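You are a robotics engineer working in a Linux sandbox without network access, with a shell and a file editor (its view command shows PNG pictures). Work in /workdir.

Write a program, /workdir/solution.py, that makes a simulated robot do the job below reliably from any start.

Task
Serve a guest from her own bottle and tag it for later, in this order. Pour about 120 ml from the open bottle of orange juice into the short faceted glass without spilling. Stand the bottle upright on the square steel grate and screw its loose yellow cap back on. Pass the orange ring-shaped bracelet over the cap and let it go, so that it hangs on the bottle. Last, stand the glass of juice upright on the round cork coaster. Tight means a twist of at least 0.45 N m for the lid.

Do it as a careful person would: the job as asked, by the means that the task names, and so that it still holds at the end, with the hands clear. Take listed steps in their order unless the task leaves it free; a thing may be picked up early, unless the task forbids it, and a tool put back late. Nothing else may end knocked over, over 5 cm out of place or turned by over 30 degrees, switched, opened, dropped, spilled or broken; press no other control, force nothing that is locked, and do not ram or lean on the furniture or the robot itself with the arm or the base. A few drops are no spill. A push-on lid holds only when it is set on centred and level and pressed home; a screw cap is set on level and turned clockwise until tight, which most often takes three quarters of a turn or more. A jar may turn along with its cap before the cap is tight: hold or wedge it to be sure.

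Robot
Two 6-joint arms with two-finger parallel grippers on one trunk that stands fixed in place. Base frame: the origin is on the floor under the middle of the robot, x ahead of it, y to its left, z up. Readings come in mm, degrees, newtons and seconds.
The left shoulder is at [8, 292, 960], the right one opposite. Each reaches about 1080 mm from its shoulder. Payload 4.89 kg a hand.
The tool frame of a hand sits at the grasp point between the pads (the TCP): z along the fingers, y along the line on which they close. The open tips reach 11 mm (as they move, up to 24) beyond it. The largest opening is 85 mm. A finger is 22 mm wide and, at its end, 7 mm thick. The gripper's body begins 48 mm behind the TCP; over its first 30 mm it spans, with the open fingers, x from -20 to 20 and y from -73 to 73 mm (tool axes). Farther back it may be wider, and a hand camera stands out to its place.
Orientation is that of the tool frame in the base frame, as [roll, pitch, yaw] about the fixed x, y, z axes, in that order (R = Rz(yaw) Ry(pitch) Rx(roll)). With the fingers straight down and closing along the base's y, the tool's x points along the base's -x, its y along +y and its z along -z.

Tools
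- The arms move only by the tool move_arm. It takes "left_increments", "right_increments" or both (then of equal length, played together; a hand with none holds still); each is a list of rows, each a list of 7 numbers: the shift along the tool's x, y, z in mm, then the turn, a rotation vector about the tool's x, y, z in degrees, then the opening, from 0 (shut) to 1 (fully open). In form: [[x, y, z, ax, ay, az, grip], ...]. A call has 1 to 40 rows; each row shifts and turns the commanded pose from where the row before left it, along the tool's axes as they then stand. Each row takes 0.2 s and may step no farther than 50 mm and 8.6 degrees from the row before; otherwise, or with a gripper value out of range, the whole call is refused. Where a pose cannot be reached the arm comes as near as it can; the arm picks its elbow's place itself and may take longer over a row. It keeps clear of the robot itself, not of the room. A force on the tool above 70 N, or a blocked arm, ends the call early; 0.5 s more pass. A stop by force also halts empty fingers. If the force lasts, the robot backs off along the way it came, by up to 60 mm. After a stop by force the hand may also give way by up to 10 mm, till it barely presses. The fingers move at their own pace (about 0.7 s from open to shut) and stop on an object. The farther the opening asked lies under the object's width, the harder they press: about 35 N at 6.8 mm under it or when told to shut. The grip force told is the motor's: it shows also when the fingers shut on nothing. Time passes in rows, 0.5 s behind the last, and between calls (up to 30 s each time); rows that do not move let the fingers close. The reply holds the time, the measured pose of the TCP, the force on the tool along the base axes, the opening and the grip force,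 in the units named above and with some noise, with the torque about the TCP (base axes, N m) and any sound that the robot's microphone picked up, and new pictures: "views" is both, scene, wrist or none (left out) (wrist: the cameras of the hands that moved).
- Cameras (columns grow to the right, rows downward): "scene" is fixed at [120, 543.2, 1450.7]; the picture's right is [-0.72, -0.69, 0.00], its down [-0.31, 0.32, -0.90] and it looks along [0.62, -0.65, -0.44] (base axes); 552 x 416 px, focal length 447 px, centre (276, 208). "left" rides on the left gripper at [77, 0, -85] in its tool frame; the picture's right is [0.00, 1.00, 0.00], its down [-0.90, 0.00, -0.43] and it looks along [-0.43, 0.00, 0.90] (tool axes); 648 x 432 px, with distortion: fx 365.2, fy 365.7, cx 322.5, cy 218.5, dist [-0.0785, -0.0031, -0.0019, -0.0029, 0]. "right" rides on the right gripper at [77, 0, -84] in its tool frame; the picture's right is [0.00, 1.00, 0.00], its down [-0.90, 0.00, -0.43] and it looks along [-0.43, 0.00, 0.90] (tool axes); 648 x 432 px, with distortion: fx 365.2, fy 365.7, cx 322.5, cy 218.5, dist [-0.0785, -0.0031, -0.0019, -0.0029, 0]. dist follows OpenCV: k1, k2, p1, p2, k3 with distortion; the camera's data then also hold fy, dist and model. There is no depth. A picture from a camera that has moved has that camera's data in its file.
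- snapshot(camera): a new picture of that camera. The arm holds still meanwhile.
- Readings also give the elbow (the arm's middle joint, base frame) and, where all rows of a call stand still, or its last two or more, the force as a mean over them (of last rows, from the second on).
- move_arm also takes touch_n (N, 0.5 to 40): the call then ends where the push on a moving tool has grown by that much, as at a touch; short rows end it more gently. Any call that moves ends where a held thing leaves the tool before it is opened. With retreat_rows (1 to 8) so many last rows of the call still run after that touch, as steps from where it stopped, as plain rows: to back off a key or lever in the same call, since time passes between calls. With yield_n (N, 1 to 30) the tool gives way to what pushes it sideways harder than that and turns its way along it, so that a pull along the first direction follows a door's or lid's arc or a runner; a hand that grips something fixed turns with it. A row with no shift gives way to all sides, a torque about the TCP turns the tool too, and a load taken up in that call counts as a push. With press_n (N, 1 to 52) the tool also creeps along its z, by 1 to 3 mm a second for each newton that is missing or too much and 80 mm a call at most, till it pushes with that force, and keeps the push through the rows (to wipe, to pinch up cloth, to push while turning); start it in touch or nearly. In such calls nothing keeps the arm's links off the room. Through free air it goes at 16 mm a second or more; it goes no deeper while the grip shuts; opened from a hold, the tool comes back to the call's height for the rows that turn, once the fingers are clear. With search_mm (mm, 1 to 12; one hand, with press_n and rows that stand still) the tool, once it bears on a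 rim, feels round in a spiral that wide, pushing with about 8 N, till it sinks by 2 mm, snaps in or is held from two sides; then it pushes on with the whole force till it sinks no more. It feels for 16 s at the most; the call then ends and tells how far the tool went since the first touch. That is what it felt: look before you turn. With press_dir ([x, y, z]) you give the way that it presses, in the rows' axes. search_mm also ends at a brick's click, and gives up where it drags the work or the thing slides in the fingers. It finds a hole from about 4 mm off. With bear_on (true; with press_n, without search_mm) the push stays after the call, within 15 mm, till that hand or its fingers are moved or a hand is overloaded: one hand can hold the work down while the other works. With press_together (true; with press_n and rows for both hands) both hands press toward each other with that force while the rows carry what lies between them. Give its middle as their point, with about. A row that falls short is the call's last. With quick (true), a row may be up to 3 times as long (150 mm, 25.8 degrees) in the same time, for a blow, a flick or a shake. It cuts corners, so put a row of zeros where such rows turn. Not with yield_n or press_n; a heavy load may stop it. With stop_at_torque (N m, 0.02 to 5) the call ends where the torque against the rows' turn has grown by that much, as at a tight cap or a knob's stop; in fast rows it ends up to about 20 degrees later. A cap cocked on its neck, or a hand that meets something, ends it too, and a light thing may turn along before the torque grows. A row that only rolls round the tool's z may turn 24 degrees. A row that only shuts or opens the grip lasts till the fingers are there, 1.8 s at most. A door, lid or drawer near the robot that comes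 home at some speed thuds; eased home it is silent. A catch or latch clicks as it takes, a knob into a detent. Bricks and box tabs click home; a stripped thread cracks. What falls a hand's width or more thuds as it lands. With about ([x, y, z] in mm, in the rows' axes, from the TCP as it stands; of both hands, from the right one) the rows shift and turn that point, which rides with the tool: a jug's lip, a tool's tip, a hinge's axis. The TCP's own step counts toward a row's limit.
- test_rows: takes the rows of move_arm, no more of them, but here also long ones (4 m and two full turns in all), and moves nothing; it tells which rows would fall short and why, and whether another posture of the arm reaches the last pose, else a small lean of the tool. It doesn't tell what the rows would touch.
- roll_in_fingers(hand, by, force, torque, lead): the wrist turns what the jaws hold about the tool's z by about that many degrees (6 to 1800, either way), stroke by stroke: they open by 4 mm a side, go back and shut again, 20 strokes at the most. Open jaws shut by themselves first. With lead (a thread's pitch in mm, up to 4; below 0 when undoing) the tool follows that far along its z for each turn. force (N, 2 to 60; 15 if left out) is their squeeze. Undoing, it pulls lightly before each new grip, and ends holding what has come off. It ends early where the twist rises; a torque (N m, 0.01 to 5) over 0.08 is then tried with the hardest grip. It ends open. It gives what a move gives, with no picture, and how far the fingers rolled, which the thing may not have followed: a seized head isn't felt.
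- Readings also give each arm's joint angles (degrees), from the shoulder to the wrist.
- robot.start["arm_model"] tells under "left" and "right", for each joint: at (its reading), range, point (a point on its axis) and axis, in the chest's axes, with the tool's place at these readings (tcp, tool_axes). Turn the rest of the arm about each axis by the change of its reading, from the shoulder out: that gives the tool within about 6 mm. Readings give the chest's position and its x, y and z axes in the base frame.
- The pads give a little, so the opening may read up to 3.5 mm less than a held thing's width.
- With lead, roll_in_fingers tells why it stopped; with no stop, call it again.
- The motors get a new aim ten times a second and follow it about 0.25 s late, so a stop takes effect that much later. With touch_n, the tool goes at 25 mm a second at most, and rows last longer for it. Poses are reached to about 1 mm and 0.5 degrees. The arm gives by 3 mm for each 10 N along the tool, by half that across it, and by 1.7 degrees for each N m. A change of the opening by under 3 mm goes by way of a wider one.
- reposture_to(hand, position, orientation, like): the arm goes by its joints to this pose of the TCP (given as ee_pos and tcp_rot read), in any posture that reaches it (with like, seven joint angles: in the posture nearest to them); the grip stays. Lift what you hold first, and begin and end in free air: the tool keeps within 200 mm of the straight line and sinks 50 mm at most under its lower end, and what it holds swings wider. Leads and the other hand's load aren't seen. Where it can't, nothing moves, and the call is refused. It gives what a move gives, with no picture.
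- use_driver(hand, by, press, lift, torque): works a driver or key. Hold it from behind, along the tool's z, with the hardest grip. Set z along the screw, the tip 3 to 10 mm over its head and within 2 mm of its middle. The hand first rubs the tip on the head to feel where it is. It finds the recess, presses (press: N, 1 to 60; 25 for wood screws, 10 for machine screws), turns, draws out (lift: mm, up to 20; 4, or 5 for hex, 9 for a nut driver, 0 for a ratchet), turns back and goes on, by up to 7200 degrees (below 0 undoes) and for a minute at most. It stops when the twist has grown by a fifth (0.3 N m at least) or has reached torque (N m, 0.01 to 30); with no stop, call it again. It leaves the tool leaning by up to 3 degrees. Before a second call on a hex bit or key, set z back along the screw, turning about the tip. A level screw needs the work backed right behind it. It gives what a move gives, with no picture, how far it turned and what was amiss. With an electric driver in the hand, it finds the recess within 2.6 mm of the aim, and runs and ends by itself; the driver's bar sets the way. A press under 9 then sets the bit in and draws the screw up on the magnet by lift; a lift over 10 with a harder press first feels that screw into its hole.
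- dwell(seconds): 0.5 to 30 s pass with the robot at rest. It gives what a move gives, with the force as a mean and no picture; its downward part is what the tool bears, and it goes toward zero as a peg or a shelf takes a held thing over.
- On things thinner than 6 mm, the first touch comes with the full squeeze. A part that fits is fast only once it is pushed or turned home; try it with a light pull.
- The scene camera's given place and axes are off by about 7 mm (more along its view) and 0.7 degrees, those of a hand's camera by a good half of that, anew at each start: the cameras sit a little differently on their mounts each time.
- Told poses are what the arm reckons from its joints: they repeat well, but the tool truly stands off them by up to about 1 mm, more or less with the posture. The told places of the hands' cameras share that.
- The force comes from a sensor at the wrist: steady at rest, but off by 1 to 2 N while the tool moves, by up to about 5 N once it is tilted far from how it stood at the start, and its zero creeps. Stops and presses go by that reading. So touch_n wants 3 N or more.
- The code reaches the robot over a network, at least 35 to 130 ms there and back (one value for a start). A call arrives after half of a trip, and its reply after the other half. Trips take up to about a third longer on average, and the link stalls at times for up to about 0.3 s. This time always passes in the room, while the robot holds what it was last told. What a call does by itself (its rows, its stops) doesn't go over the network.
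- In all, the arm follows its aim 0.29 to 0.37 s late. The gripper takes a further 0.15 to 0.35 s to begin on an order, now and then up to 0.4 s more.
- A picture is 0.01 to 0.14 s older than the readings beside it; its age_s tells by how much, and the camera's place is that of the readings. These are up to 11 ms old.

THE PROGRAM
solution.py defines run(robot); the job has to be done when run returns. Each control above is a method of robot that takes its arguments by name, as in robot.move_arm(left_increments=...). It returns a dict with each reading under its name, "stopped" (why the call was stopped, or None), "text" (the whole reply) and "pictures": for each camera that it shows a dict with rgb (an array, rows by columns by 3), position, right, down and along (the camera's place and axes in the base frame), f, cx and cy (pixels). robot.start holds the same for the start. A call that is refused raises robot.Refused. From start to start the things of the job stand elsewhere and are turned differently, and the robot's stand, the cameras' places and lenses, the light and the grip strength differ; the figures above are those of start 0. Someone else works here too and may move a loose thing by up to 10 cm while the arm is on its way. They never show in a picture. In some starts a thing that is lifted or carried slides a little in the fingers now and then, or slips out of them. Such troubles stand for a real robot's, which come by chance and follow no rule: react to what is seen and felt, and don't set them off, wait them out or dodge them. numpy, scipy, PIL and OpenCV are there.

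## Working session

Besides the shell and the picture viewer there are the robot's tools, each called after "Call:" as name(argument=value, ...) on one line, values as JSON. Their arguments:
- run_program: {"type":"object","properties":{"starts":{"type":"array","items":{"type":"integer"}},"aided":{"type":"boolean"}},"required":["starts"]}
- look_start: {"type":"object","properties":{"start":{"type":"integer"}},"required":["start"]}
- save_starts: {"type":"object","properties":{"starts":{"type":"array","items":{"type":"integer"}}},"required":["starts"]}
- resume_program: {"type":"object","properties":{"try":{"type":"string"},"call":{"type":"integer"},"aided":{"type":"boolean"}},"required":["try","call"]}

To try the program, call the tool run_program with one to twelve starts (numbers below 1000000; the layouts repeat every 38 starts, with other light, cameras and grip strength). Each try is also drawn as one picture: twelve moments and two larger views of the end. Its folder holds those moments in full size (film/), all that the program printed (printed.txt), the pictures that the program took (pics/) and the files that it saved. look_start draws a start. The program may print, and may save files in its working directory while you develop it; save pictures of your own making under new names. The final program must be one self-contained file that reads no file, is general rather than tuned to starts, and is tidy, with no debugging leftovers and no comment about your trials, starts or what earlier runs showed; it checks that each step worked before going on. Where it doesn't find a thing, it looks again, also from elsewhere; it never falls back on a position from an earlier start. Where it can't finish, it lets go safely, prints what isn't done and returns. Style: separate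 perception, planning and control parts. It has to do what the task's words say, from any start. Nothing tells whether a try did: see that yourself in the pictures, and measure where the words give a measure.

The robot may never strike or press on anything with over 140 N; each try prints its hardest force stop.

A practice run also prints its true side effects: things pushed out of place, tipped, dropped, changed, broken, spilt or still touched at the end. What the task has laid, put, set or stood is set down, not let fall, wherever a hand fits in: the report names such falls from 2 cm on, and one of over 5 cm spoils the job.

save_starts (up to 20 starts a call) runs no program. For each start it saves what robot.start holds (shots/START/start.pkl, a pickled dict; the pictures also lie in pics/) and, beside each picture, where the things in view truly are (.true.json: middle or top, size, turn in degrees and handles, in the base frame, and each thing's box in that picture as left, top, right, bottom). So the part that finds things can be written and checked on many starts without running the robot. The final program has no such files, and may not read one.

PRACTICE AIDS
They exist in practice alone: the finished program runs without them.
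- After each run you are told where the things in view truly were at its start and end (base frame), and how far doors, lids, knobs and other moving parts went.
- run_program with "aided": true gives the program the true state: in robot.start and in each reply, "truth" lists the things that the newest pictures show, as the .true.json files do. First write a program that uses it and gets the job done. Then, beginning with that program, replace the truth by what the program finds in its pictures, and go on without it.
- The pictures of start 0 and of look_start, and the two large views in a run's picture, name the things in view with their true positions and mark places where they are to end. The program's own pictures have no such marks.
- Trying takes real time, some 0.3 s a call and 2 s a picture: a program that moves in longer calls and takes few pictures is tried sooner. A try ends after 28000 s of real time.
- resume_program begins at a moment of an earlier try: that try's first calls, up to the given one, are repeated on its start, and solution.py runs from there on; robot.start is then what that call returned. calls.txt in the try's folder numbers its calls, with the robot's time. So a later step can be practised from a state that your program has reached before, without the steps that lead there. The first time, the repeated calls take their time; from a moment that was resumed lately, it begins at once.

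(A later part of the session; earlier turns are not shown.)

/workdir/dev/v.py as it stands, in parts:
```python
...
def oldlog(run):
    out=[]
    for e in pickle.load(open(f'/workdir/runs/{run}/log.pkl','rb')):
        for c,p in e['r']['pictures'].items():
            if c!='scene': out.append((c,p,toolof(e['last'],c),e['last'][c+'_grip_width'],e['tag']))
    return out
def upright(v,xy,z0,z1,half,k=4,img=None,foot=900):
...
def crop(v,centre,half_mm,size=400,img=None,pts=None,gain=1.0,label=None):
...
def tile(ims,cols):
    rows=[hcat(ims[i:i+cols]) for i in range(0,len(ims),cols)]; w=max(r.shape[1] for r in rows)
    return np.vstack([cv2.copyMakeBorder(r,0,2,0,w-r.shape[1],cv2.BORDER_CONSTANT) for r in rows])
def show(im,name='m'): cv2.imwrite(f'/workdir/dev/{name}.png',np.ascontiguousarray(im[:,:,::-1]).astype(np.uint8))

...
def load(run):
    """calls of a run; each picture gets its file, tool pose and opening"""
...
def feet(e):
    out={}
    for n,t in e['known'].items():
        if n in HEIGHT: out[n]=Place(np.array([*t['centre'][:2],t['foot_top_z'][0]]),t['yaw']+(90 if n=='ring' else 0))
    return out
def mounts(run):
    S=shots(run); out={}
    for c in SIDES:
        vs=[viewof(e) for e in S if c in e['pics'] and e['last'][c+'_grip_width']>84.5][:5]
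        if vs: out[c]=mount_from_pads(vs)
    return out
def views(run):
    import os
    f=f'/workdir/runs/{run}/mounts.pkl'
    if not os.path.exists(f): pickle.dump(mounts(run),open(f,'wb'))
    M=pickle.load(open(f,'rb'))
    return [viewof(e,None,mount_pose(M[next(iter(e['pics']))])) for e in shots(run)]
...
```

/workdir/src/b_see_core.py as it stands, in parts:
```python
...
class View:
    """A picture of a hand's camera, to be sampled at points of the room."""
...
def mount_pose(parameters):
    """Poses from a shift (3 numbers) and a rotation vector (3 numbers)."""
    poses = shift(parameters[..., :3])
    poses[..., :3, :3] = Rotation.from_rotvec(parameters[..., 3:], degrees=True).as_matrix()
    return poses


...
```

Call:
run_program(starts=[2,8,10,3], aided=true)

```text
start 2: the program ran to its end; ended at 171 s after 130 calls; force stops 0; side effects: juice is still touched; juice/cap is still touched; picture: runs/010_start2/film.png
truly, at the start (base frame, mm): orange juice bottle middle [967.0, -343.0, 1016.0], turned -101.0 degrees; faceted glass middle [946.0, -96.0, 945.0], turned -14.0 degrees; drip tray grate middle [718.0, -157.0, 907.0], turned 162.0 degrees; guest bracelet middle [773.0, -438.0, 907.0], turned 159.0 degrees; coaster middle [632.0, 175.0, 903.0], turned -60.0 degrees; lid middle [700.0, -280.0, 907.0], turned -90.0 degrees
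truly, at the end (base frame, mm): orange juice bottle middle [709.0, -164.0, 1030.0], turned -62.0 degrees; faceted glass middle [946.0, -96.0, 945.0], turned -14.0 degrees; drip tray grate middle [718.0, -157.0, 907.0], turned 162.0 degrees; guest bracelet middle [773.0, -438.0, 907.0], turned 159.0 degrees; coaster middle [632.0, 175.0, 903.0], turned -60.0 degrees; lid middle [362.0, -320.0, 1274.0], turned -145.0 degrees
   36 #22 found bottle [ 966.9 -344.6  900. ] err [-0.1 -1.6] yaw -0
   36 #22 found grate [ 713.9 -157.2  900. ] err [-4.1 -0.2]
   36 #22 found coaster [631.1 173.1 900. ] err [-0.9 -1.9]
   36 #22 found cap [ 696.7 -280.4  900. ] err [-3.3 -0.4]
   36 #22 found ring [ 768.7 -440.5  900. ] err [-4.3 -2.5]
   36 #22 found glass [944.  -97.4 900. ] err [-2.  -1.4]
   36 #22 ===== pour
   49 #25 spot r bottle off 1.9 [ 968.5 -343.5  900. ] err [ 1.5 -0.5] yaw -0
   53 #28 spot r bottle off 4.3 [ 971.6 -346.5  900. ] err [ 4.6 -3.5] yaw -0
   58 #30 took bottle right dip 0 heading -11 cost 0.1 width 73.2
   64 #34 spot l glass off 1.9 [945.8 -97.  900. ] err [-0.2 -1. ]
   68 #38 spot l glass off 1.1 [946.5 -96.1 900. ] err [ 0.5 -0.1]
   60.0:0   63.0:0   66.0:0   69.0:0   70.0:0   71.0:0   72.0:0   73.0:0   74.0:0   75.0:16   75.5:28   75.5:37   75.5:44   75.5:49   75.5:51   76.0:52   76.5:55   77.0:65   77.5:73   77.5:79   77.5:85   77.5:90   77.5:95   77.5:96   77.5:98   78.0:104   78.5:110   78.5:115
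  108 #99 ===== stand_bottle
  111 #101 spot l grate off 4.5 [ 714.8 -161.6  900. ] err [-3.2 -4.6]
  115 #104 spot l grate off 3.6 [ 711.5 -163.   900. ] err [-6.5 -6. ]
  126 #108 spot r bottle off 3.6 [ 711.3 -160.6  914. ] err [0.3 1.4] yaw 1
  126 #108 put; juice 111
  126 #108 ===== screw_cap
  141 #114 spot r cap off 1.5 [ 698.2 -280.4  900. ] err [-1.8 -0.4]
  143 #116 spot r cap off 0.3 [ 698.4 -280.6  900. ] err [-1.6 -0.6]
  148 #118 took cap right dip 90 heading 55 cost 0.9 width 40.5
  160 #125 spot l bottle off 5.3 [ 711.  -165.9  914. ] err [-0.  -3.9] yaw 1
  165 #128 spot l bottle off 1.2 [ 709.9 -166.5  914. ] err [-1.1 -4.5] yaw 1
  170 #130 took bottle left dip 0 heading -60 cost 0.1 width 73.2
Traceback (most recent call last):
  File "solution.py", line 1694, in run
    _real_run(Spy(robot))
    ~~~~~~~~~^^^^^^^^^^^^
  File "solution.py", line 1659, in run
    step(bench)
    ~~~~^^^^^^^
  File "solution.py", line 1728, in g
    print(_t(b), '=====', f.__name__); return f(b)
                                              ~^^^
  File "solution.py", line 1585, in screw_cap
    raise Trouble("there is no room to turn the cap")
<run_path>.Trouble: there is no room to turn the cap

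calls 131 pics 57 wall 843 cpu 15 sim 170.5

start 8: the program ran to its end; ended at 125 s after 108 calls; force stops 0; side effects: none; picture: runs/010_start8/film.png
truly, at the start (base frame, mm): orange juice bottle middle [890.0, -80.0, 1016.0], turned -163.0 degrees; faceted glass middle [954.0, 113.0, 945.0], turned -124.0 degrees; drip tray grate middle [543.0, 91.0, 907.0], turned -11.0 degrees; guest bracelet middle [599.0, -66.0, 907.0], turned 169.0 degrees; coaster middle [779.0, 155.0, 903.0], turned 116.0 degrees
truly, at the end (base frame, mm): orange juice bottle middle [537.0, 90.0, 1030.0], turned -119.0 degrees; faceted glass middle [954.0, 113.0, 945.0], turned -124.0 degrees; drip tray grate middle [543.0, 91.0, 907.0], turned -11.0 degrees; guest bracelet middle [599.0, -66.0, 907.0], turned 169.0 degrees; coaster middle [779.0, 155.0, 903.0], turned 116.0 degrees; lid middle [696.0, 50.0, 907.0], turned -90.0 degrees
   33 #22 found bottle [889.4 -79.4 900. ] err [-0.6  0.6] yaw -2
   33 #22 found grate [542.6  87.4 900. ] err [-0.4 -3.6]
   33 #22 found coaster [776.7 155.6 900. ] err [-2.3  0.6]
   33 #22 found cap [692.8  49.9 900. ] err [-3.2 -0.1]
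   33 #22 found ring [594.5 -69.9 900. ] err [-4.5 -3.9]
   33 #22 found glass [952.4 115.8 900. ] err [-1.6  2.8]
   33 #22 ===== pour
   46 #25 spot r bottle off 8.6 [897.  -75.4 900. ] err [7.  4.6] yaw -2
   50 #27 spot r bottle off 4.0 [896.4 -79.4 900. ] err [6.4 0.6] yaw -2
   56 #30 took bottle right dip 0 heading 15 cost 0.0 width 73.1
   61 #34 spot l glass off 3.3 [951.3 112.8 900. ] err [-2.7 -0.2]
   65 #38 spot l glass off 2.8 [953.7 114.2 900. ] err [-0.3  1.2]
   60.0:0   63.0:0   66.0:0   69.0:0   70.0:0   71.0:0   72.0:0   73.0:0   74.0:1   75.0:16   75.5:26   75.5:35   75.5:41   75.5:50   75.5:52   76.0:52   76.5:57   77.0:62   77.5:73   77.5:80   77.5:89   77.5:92   77.5:97   77.5:99   77.5:99   78.0:100   78.5:103   79.0:115
  106 #99 ===== stand_bottle
  109 #101 spot l grate off 6.4 [540.   93.3 900. ] err [-3.   2.3]
  115 #104 spot l grate off 5.8 [534.5  94.9 900. ] err [-8.5  3.9]
  125 #108 spot r bottle off 3.4 [539.7  98.8 914. ] err [2.7 8.8] yaw -1
  125 #108 put; juice 119
  125 #108 ===== screw_cap
Traceback (most recent call last):
  File "solution.py", line 1694, in run
    _real_run(Spy(robot))
    ~~~~~~~~~^^^^^^^^^^^^
  File "solution.py", line 1659, in run
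    step(bench)
    ~~~~^^^^^^^
  File "solution.py", line 1728, in g
    print(_t(b), '=====', f.__name__); return f(b)
                                              ~^^^
  File "solution.py", line 1575, in screw_cap
    grasp = bench.take("cap", plan_capping)
  File "solution.py", line 1705, in g
    r = f(self, *a, **k); after(self, r, *a, **k); return r
  File "solution.py", line 1396, in take
    self.park(other(side))
    ~~~~~~~~~^^^^^^^^^^^^^
  File "solution.py", line 1281, in park
    self.travel(side, rest)
    ~~~~~~~~~~~^^^^^^^^^^^^
  File "solution.py", line 1275, in travel
    raise Trouble(f"the {side} arm has no free way")
<run_path>.Trouble: the left arm has no free way

calls 109 pics 51 wall 763 cpu 14 sim 125.2

start 10: the program ran to its end; ended at 162 s after 124 calls; force stops 0; side effects: none; picture: runs/010_start10/film.png
truly, at the start (base frame, mm): orange juice bottle middle [758.0, -144.0, 1016.0], turned 57.0 degrees; faceted glass middle [563.0, 254.0, 945.0], turned 94.0 degrees; drip tray grate middle [727.0, 35.0, 907.0], turned 179.0 degrees; guest bracelet middle [578.0, -208.0, 907.0], turned 151.0 degrees; coaster middle [687.0, 196.0, 903.0], turned 102.0 degrees; lid middle [501.0, -100.0, 907.0], turned -90.0 degrees
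truly, at the end (base frame, mm): orange juice bottle middle [721.0, 39.0, 1030.0], turned 94.0 degrees; faceted glass middle [563.0, 254.0, 945.0], turned 94.0 degrees; drip tray grate middle [727.0, 35.0, 907.0], turned 179.0 degrees; guest bracelet middle [578.0, -208.0, 907.0], turned 151.0 degrees; coaster middle [687.0, 196.0, 903.0], turned 102.0 degrees; lid middle [461.0, 30.0, 907.0], turned 156.0 degrees
   34 #24 found bottle [ 759.7 -145.1  900. ] err [ 1.7 -1.1] yaw -2
   34 #24 found grate [728.8  36.3 900. ] err [1.8 1.3]
   34 #24 found coaster [687.9 194.4 900. ] err [ 0.9 -1.6]
   34 #24 found cap [ 501.5 -100.9  900. ] err [ 0.5 -0.9]
   34 #24 found ring [ 577.2 -210.4  900. ] err [-0.8 -2.4]
   34 #24 found glass [563.7 254.2 900. ] err [0.7 0.2]
   34 #24 ===== pour
   48 #27 spot l bottle off 3.1 [ 756.8 -143.9  900. ] err [-1.2  0.1] yaw -2
   51 #29 spot l bottle off 2.1 [ 758.9 -144.4  900. ] err [ 0.9 -0.4] yaw -2
   56 #31 took bottle left dip 0 heading -35 cost 0.0 width 73.3
   63 #35 spot r glass off 2.9 [561.9 256.5 900. ] err [-1.1  2.5]
   77 #40 spot r glass off 3.0 [564.  254.5 900. ] err [1.  0.5]
   60.0:0   63.0:0   66.0:0   69.0:0   70.0:0   71.0:0   72.0:0   73.0:0   74.0:0   75.0:19   75.0:32   75.0:37   75.0:39   75.0:47   75.5:44   76.0:52   76.5:55   77.0:67   77.0:73   77.0:80   77.0:84   77.0:87   77.0:88   77.0:90   77.5:91   78.0:97   78.5:103   78.5:113
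  115 #101 ===== stand_bottle
  118 #103 spot r grate off 7.2 [722.1  38.6 900. ] err [-4.9  3.6]
  125 #106 spot r grate off 2.9 [720.4  36.3 900. ] err [-6.6  1.3]
  132 #110 spot l bottle off 1.3 [721.3  39.8 914. ] err [0.3 0.8] yaw -4
  132 #110 put; juice 114
  132 #110 ===== screw_cap
  148 #116 spot l cap off 1.4 [ 500.4 -100.   900. ] err [-0.6 -0. ]
  152 #119 spot l cap off 0.7 [500.1 -99.5 900. ] err [-0.9  0.5]
  156 #121 took cap left dip 90 heading -50 cost 0.6 width 40.5
Traceback (most recent call last):
  File "solution.py", line 1694, in run
    _real_run(Spy(robot))
    ~~~~~~~~~^^^^^^^^^^^^
  File "solution.py", line 1659, in run
    step(bench)
    ~~~~^^^^^^^
  File "solution.py", line 1728, in g
    print(_t(b), '=====', f.__name__); return f(b)
                                              ~^^^
  File "solution.py", line 1578, in screw_cap
    bench.park(side)
    ~~~~~~~~~~^^^^^^
  File "solution.py", line 1281, in park
    self.travel(side, rest)
    ~~~~~~~~~~~^^^^^^^^^^^^
  File "solution.py", line 1276, in travel
    arms.move(side, path, STEADY if arms.load[side] else BRISK)
    ~~~~~~~~~^^^^^^^^^^^^^^^^^^^^^^^^^^^^^^^^^^^^^^^^^^^^^^^^^^
  File "solution.py", line 1221, in move
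    raise Trouble(f"the {side} arm was {stopped}")
<run_path>.Trouble: the left arm was stopped in row 16 (left hand): the held thing left the tool; the commanded pose is now the measured one

calls 125 pics 54 wall 830 cpu 14 sim 161.7

start 3: the program ran to its end; ended at 10 s after 8 calls; force stops 0; side effects: none; picture: runs/010_start3/film.png
truly, at the start (base frame, mm): orange juice bottle middle [931.0, 3.0, 1016.0], turned 41.0 degrees; faceted glass middle [949.0, 161.0, 945.0], turned -78.0 degrees; drip tray grate middle [679.0, 93.0, 907.0], turned -146.0 degrees; guest bracelet middle [806.0, -237.0, 907.0], turned 166.0 degrees; coaster middle [617.0, 334.0, 903.0], turned 119.0 degrees
truly, at the end (base frame, mm): orange juice bottle middle [931.0, 3.0, 1016.0], turned 41.0 degrees; faceted glass middle [949.0, 161.0, 945.0], turned -78.0 degrees; drip tray grate middle [679.0, 93.0, 907.0], turned -146.0 degrees; guest bracelet middle [806.0, -237.0, 907.0], turned 166.0 degrees; coaster middle [617.0, 334.0, 903.0], turned 119.0 degrees
Traceback (most recent call last):
  File "solution.py", line 1694, in run
    _real_run(Spy(robot))
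    ~~~~~~~~~^^^^^^^^^^^^
  File "solution.py", line 1657, in run
    bench.survey()
    ~~~~~~~~~~~~^^
  File "solution.py", line 1705, in g
    r = f(self, *a, **k); after(self, r, *a, **k); return r
  File "solution.py", line 1320, in survey
    own = self.overview(side, survey_stops(side, 0))
  File "solution.py", line 1310, in overview
    self.set_posture(side, flipped)
    ~~~~~~~~~~~~~~~~^^^^^^^^^^^^^^^
  File "solution.py", line 1286, in set_posture
    self.arms.reposture(side, rest_pose(side, flipped), flipped)
    ~~~~~~~~~~~~~~~~~~~^^^^^^^^^^^^^^^^^^^^^^^^^^^^^^^^^^^^^^^^^
  File "solution.py", line 1247, in reposture
    raise Trouble(f"the {side} wrist did not change its posture")
<run_path>.Trouble: the left wrist did not change its posture

calls 9 pics 6 wall 19 cpu 0 sim 10.2
```

```bash
cd /workdir; python - <<'E'
exec(open('/workdir/dev/v.py').read())
L=[e for e in load('010_start3') if e['call']!='note']
print(L[-2]['r']['left_joint angles'], L[-2]['r']['left_ee_pos']); print(L[-1]['kw']); print(L[-1]['r']['text'][-700:])
L=[e for e in load('010_start10') if e['call']!='note']
for e in L[-5:]:
    r=e['r']; print(e['n'],e['call'],e['tags'][-3:],r.get('left_ee_pos'),r.get('left_grip_width'),r.get('left_grasp_force'),r.get('time'),e['truth'].get('cap'))
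print(L[-1]['r']['text'][-500:]); print(len(L[-1]['kw']['left_increments']), np.array(L[-1]['kw']['left_increments'])[[0,5,15]])
L=[e for e in load('010_start8') if e['call']!='note']
print(L[-1]['last']['text'])
E
cat runs/010_start10/report.txt 2>/dev/null | head; ls runs/010_start10 runs/010_start10/film
```

```text
[-6.6, -22.9, 0.0, 85.8, 63.4, 89.9, -6.6] [359.3, 319.0, 1289.0]
{'hand': 'left', 'position': [560.0, 420.0, 1280.0], 'orientation': [180.0, -70.0, 24.999999999999996], 'like': [-7.612142189361236, -9.500987057139923, 0.0, 88.15554538754094, -32.23040749765056, -106.30135958728545, 6.112630081624843]}

left_grasp_force: 0.0
left_joint angles: [-22.3, -13.1, 0.0, 87.4, 15.6, 8.0, 28.8]
left_elbow: [-26.0, 376.9, 1373.9]
right_ee_pos: [373.9, -101.7, 1251.1]
right_tcp_rot: [180.0, 0.0, 180.0]
right_ft_force: [0.2, -0.4, -0.2]
right_torque: [0.08, 0.02, 0.0]
right_grip_width: 85.3
right_grasp_force: 0.0
right_joint angles: [27.9, -6.6, 0.0, 80.2, 73.5, 90.0, 27.9]
right_elbow: [13.0, -436.8, 1382.1]
the left upper arm leant on something, up to 43 N
chest position: [-0.1, -0.2, 960.0]
chest axes: [[1.0, 0.0, 0.0002], [0.0, 1.0, 0.0001], [-0.0002, -0.0001, 1.0]]
stops so far: 1
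stopped (left hand): the arm was blocked (upper arm on something outside); the commanded pose is now the measured one
120 move_arm ['follow', 'send', '_call'] [500.1, -99.5, 924.6] 65.1 0.0 154.0 {'name': 'lid', 'centre': [501.0, -100.0, 907.0], 'size': [41.0, 41.0, 15.0], 'yaw': -90.0, 'tilt': 0, 'foot_top_z': [900.0, 915.0]}
121 move_arm ['grip', 'send', '_call'] [500.0, -99.5, 924.6] 40.5 24.3 156.0 {'name': 'lid', 'centre': [501.0, -100.0, 908.0], 'size': [41.0, 41.0, 15.0], 'yaw': -90.0, 'tilt': 0, 'foot_top_z': [900.0, 915.0]}
122 move_arm ['follow', 'send', '_call'] [500.0, -99.4, 954.4] 40.5 24.9 158.0 {'name': 'lid', 'centre': [501.0, -100.0, 937.0], 'size': [41.0, 41.0, 15.0], 'yaw': -90.0, 'tilt': 0, 'foot_top_z': [930.0, 945.0]}
123 snapshot ['check_hold:cap', 'view', 'picture'] None None None None {'name': 'lid', 'centre': [501.0, -100.0, 937.0], 'size': [41.0, 41.0, 15.0], 'yaw': -90.0, 'tilt': 0, 'foot_top_z': [930.0, 945.0]}
124 move_arm ['follow', 'send', '_call'] [432.1, 103.3, 1116.3] 0.0 19.7 161.7 {'name': 'lid', 'centre': [461.0, 30.0, 907.0], 'size': [41.0, 41.0, 15.0], 'yaw': 156.0, 'tilt': 180, 'foot_top_z': [900.0, 915.0]}
ht_ft_force: [2.8, 0.0, 2.7]
right_torque: [0.16, 0.46, -0.22]
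right_grip_width: 85.1
right_grasp_force: 0.1
right_joint angles: [-7.7, -9.4, 0.0, 88.2, -32.2, -106.0, 6.0]
right_elbow: [-8.1, -404.0, 1379.1]
left joints allow a turn about the tool's z of: [170.0, -170.0]
chest position: [0.1, 0.1, 960.2]
chest axes: [[1.0, 0.0003, -0.0001], [-0.0003, 1.0, 0.0], [0.0001, 0.0, 1.0]]
heard: thud
stopped in row 16 (left hand): the held thing left the tool; the commanded pose is now the measured one
28 [[  2.14   0.85  -1.75   0.     0.    -0.26   0.  ]
 [ 16.27   8.63 -13.99   0.01   0.01  -2.08   0.  ]
 [ 12.16  13.84 -13.98   0.01   0.01  -2.08   0.  ]]
time: 125.2
left_ee_pos: [427.0, 201.4, 1065.3]
left_tcp_rot: [-179.6, -56.4, -45.1]
left_ft_force: [0.2, 0.4, -0.6]
left_torque: [-0.1, -0.01, -0.19]
left_grip_width: 85.3
left_grasp_force: 0.1
left_joint angles: [-15.6, -13.6, 0.0, 120.5, -36.4, -43.7, -44.4]
left_elbow: [-35.0, 386.0, 1372.9]
right_ee_pos: [476.7, -12.7, 1058.7]
right_tcp_rot: [50.9, -89.9, -171.1]
right_ft_force: [-0.1, -0.4, -1.1]
right_torque: [0.01, -0.15, -0.07]
right_grip_width: 85.3
right_grasp_force: 0.0
right_joint angles: [11.7, 1.2, 0.0, 124.1, 35.4, -42.0, 0.0]
right_elbow: [67.1, -411.1, 1385.0]
right joints allow a turn about the tool's z of: [170.0, -170.0]
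chest position: [-0.3, -0.1, 959.8]
chest axes: [[1.0, 0.0, 0.0], [0.0, 1.0, 0.0], [0.0, 0.0, 1.0]]
runs/010_start10:
calls.txt
film
film.png
log.pkl
pics
printed.txt
solution.py

runs/010_start10/film:
00_0s.png
01_13s.png
02_25s.png
03_51s.png
04_63s.png
05_75s.png
06_86s.png
07_98s.png
08_111s.png
09_132s.png
10_152s.png
11_162s.png
```

View /workdir/runs/010_start10/film.png

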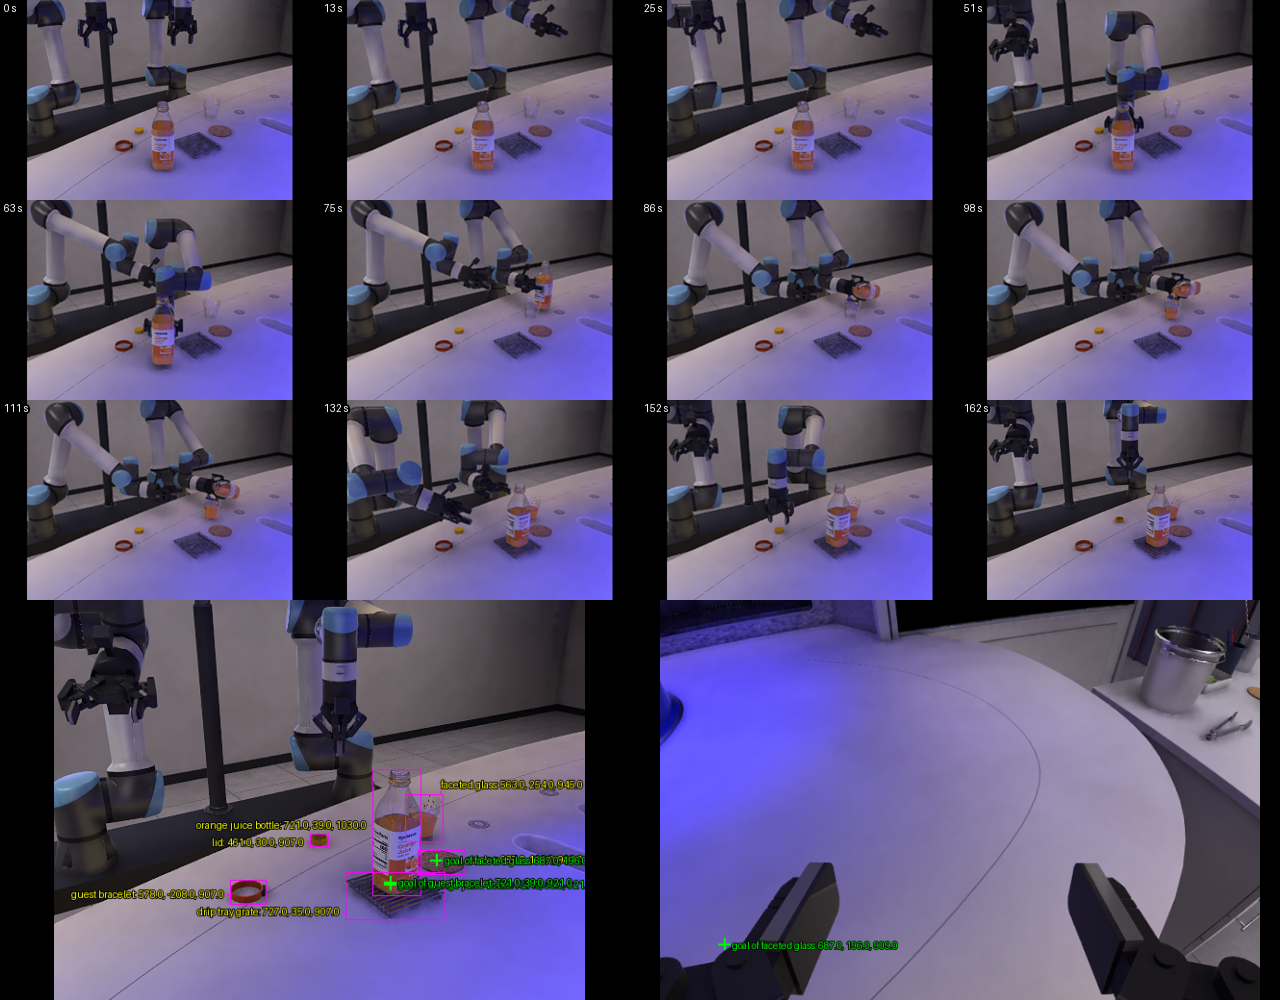

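```bash
cd /workdir; python - <<'E'
exec(open('/workdir/dev/v.py').read())
ims=[]
for run in ('010_start2','010_start10'):
    V=views(run)
    hold=[v for v in V if any(t.startswith('check_hold') for t in v.e['tags'])]
    print(run,[(v.e['n'],v.e['tags'][-3]) for v in hold])
    sel=[hold[0],hold[2],hold[4]]+[v for v in V if 'spot:glass' in v.e['tags']][1:2]+[v for v in V if 'measure' in v.e['tags']][-2:-1]+[v for v in V if 'spot:grate' in v.e['tags']][1:2]
    for v in sel:
        im=v.rgb.astype(np.uint8).copy(); cv2.putText(im,'#%d %s'%(v.e['n'],v.side),(3,15),0,0.5,(255,255,0)); ims.append(cv2.resize(im,None,fx=0.8,fy=0.8,interpolation=cv2.INTER_AREA))
show(tile(ims,3))
E
```

```text
010_start2 [(32, 'check_hold:bottle'), (36, 'check_hold:bottle'), (40, 'check_hold:bottle'), (103, 'check_hold:bottle'), (120, 'check_hold:cap'), (122, 'check_hold:cap')]
010_start10 [(33, 'check_hold:bottle'), (38, 'check_hold:bottle'), (42, 'check_hold:bottle'), (105, 'check_hold:bottle'), (123, 'check_hold:cap')]
```

View /workdir/dev/m.png

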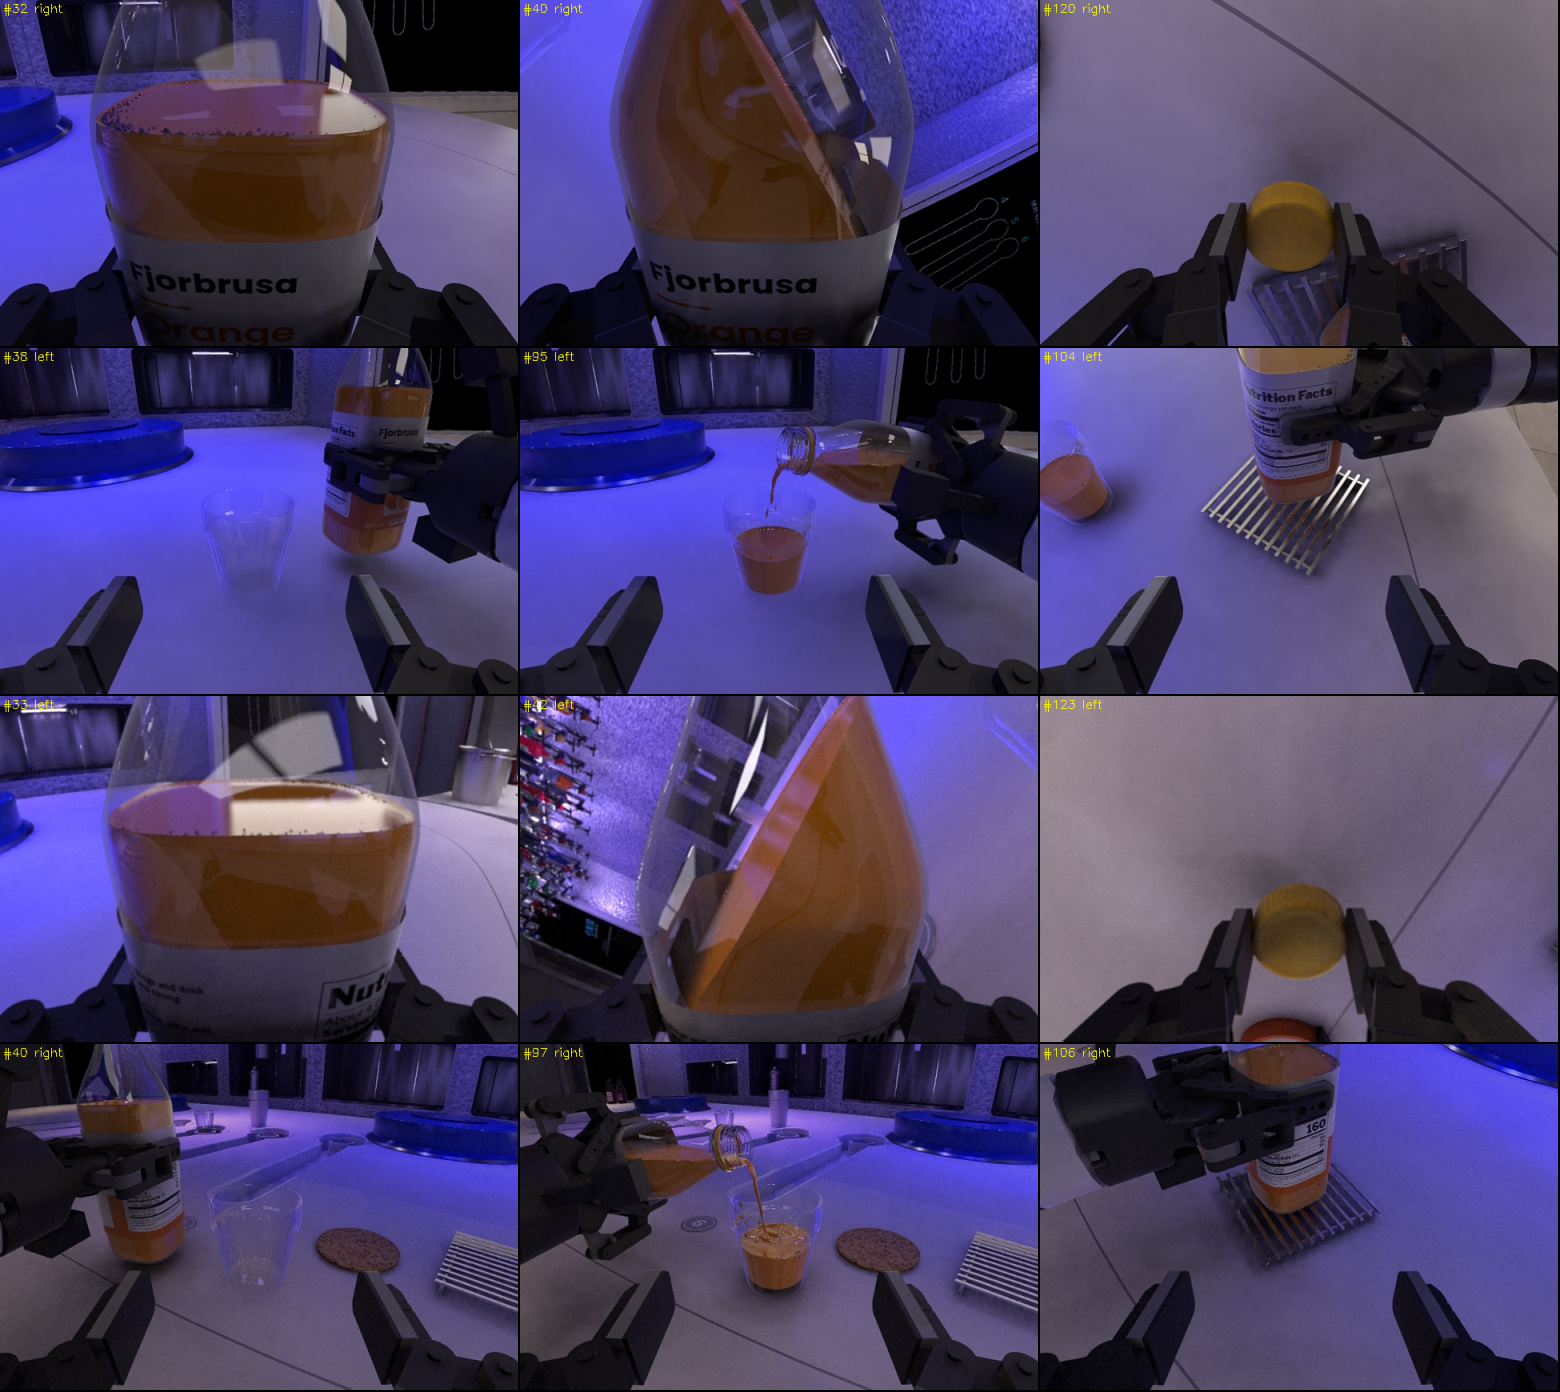

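```bash
cd /workdir; ls runs; python - <<'E'
exec(open('/workdir/dev/v.py').read())
ims=[]
for run in sorted(glob.glob('runs/00[67]*')):
    for c,p,T,w,tag in oldlog(run.split('/')[1]):
        print(run,c,tag,T[:3,3],w)
        if T[2,3]>1080 and T[2,2]<-0.7:
            im=np.ascontiguousarray(p['rgb']); cv2.putText(im,'%s %s'%(tag,c),(3,15),0,0.5,(255,255,0)); ims.append(im)
show(tile(ims[:9],3))
E
```

```text
003_start0
004_start2
005_start2
006_start2
007_start2
008_start0
008_start1
008_start10
008_start11
008_start2
008_start3
008_start4
008_start5
008_start6
008_start7
008_start8
008_start9
009_start0
009_start2
009_start5
010_start10
010_start2
010_start3
010_start8
runs/006_start2 right start [ 499.3 -350.3 1251. ] 85.1
runs/006_start2 left start [ 384.9   43.7 1318.3] 85.1
runs/006_start2 left  [ 632.1  -34.4 1128.8] 85.1
runs/006_start2 right  [ 700.4 -280.8  999.1] 60.4
runs/006_start2 right  [ 699.8 -279.   924.7] 60.4
runs/006_start2 right  [ 699.8 -279.   924.8] 40.5
runs/006_start2 right  [ 717.2 -157.6 1220.3] 40.5
runs/006_start2 right  [ 718.5 -157.6 1175.3] 40.5
runs/006_start2 right  [ 718.9 -157.  1163.4] 40.5
runs/006_start2 right  [ 718.1 -157.5 1159.4] 40.5
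runs/007_start2 right  [ 772.6 -437.7 1000.8] 85.1
runs/007_start2 right  [ 772.8 -437.8  999.2] 85.1
runs/007_start2 right  [ 772.5 -437.5  921.4] 85.1
runs/007_start2 right  [ 772.4 -437.5  921.5] 68.0
runs/007_start2 right  [ 772.4 -437.5  921.5] 64.0
runs/007_start2 right  [ 772.4 -437.5  921.8] 64.0
runs/007_start2 right  [ 772.4 -437.5  921.8] 64.0
runs/007_start2 right  [ 718.9 -157.  1219.4] 64.0
runs/007_start2 right  [ 719.3 -157.2 1175.7] 64.0
runs/007_start2 right  [ 719.7 -156.7 1120.4] 64.0
runs/007_start2 left  [ 717.4 -156.8 1008.1] 73.2
runs/007_start2 right  [ 719.8 -156.7 1120.6] 85.1
runs/007_start2 right  [ 717.3 -157.9 1219.7] 85.1
runs/007_start2 left  [ 648.2  -59.2 1070.2] 85.1
runs/007_start2 left  [848.6 -40.  964.2] 85.1
runs/007_start2 left  [943.1 -94.9 948. ] 85.1
runs/007_start2 left  [944.2 -94.6 948.5] 76.0
runs/007_start2 left  [ 943.3  -94.2 1008.1] 76.0
runs/007_start2 left  [535.3 230.8 970.2] 85.1
```

View /workdir/dev/m.png

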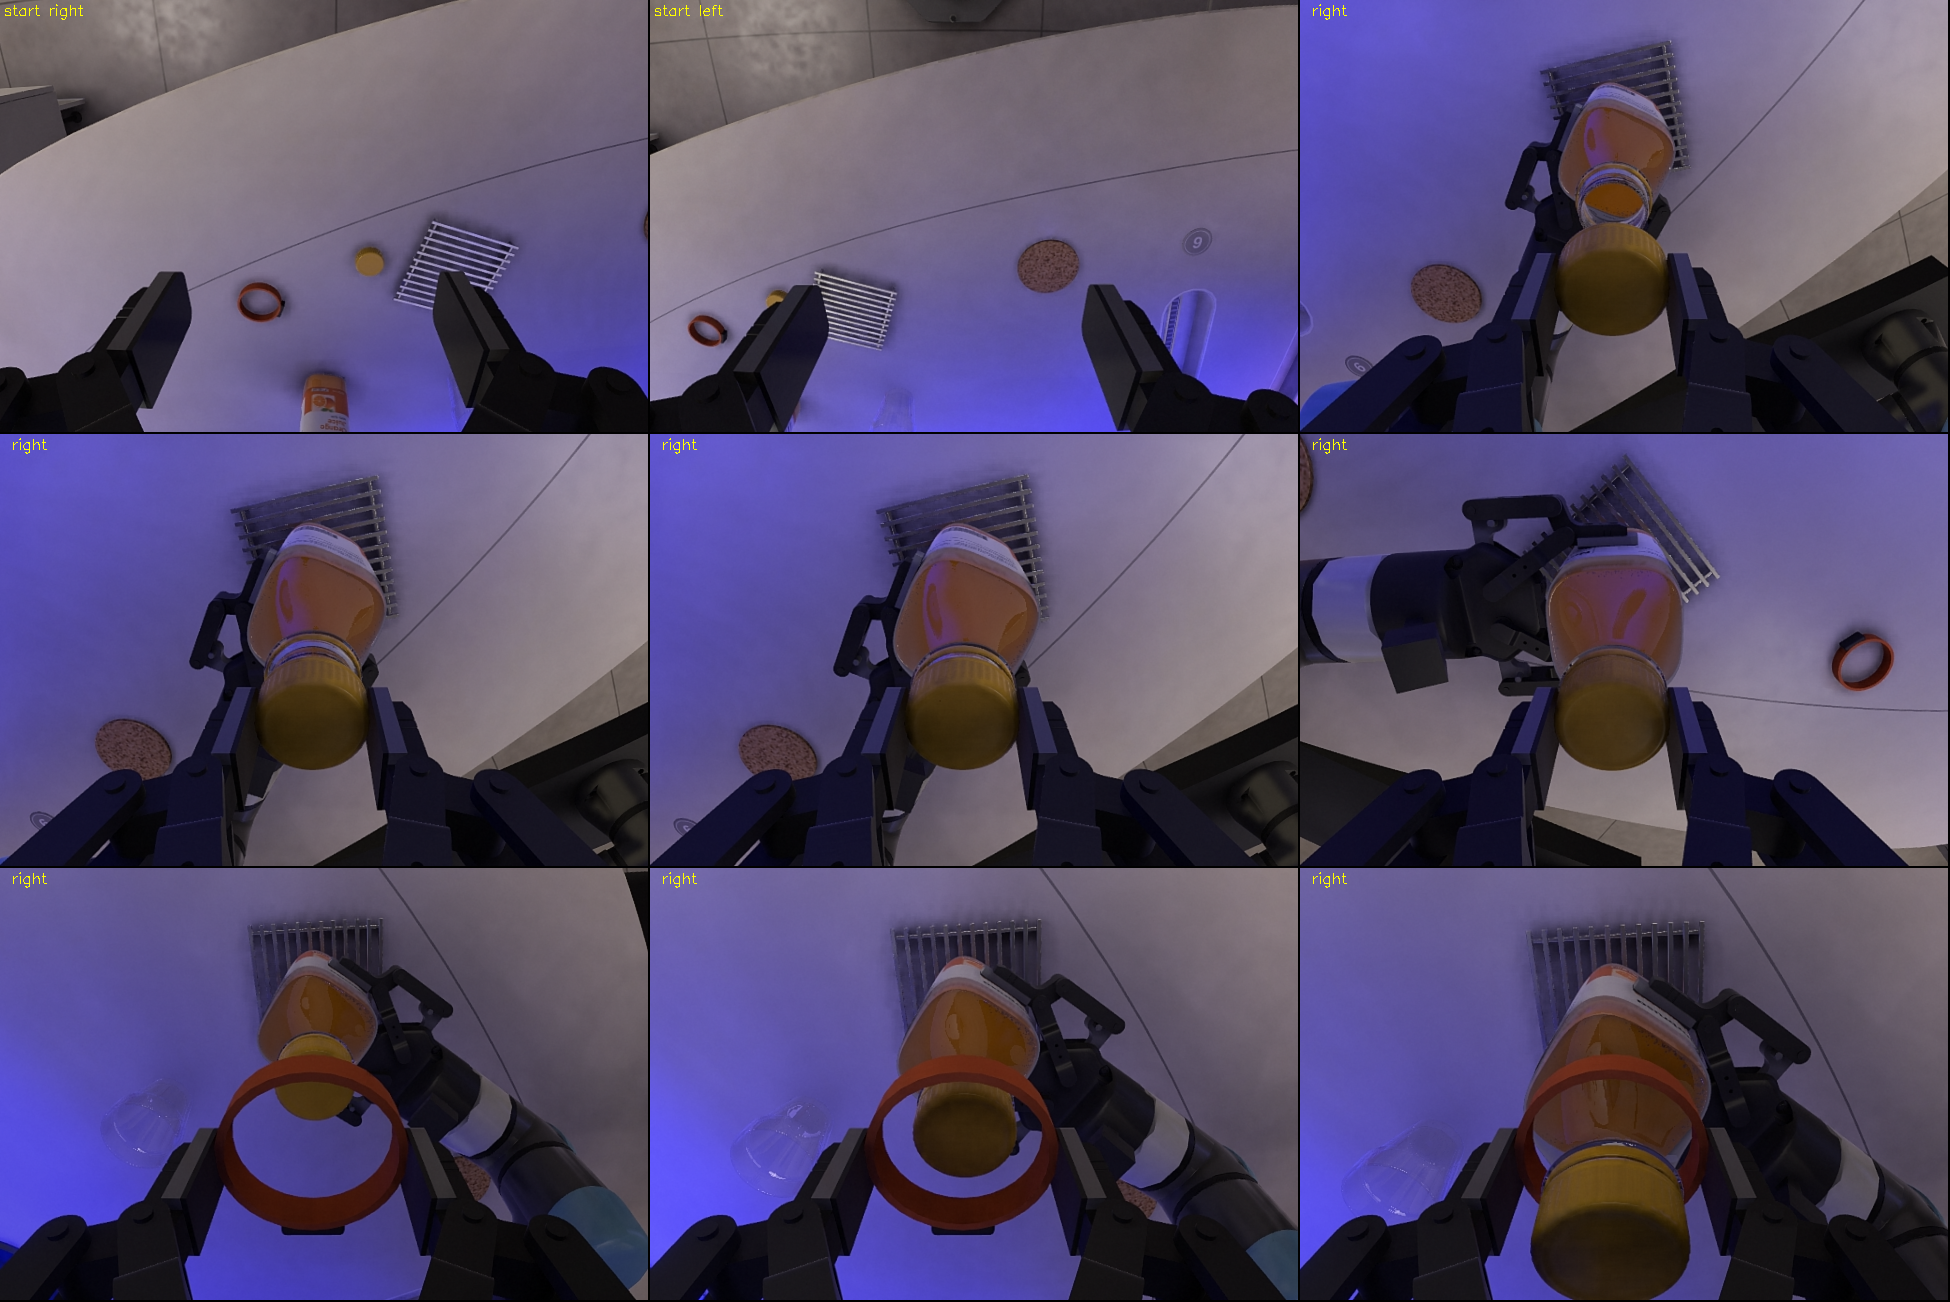

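```bash
cd /workdir; python - <<'E'
exec(open('/workdir/dev/v.py').read())
O=oldlog('006_start2')
M=mount_pose(pickle.load(open('runs/010_start2/mounts.pkl','rb'))['right'])
ims=[]
for c,p,T,w,tag in O[6:8]:
    v=View(p,T,w,M); ims.append(crop(v,(718,-157,914+218),36,500,gain=1.5))
V=views('010_start2')
v=[v for v in V if v.e['n']==108][0]; print(v.eye)
f=feet(v.e)['bottle'].foot; ims.append(upright(v,f,180,245,32,k=7,foot=914))
v=[v for v in V if v.e['n']==25][0]; print(v.eye)
f=feet(v.e)['bottle'].foot; ims.append(upright(v,f,180,245,32,k=7,foot=900))
show(tile(ims,4))
E
```

```text
[ 528.35 -270.64 1133.17]
[ 754.33 -305.16 1120.5 ]
```

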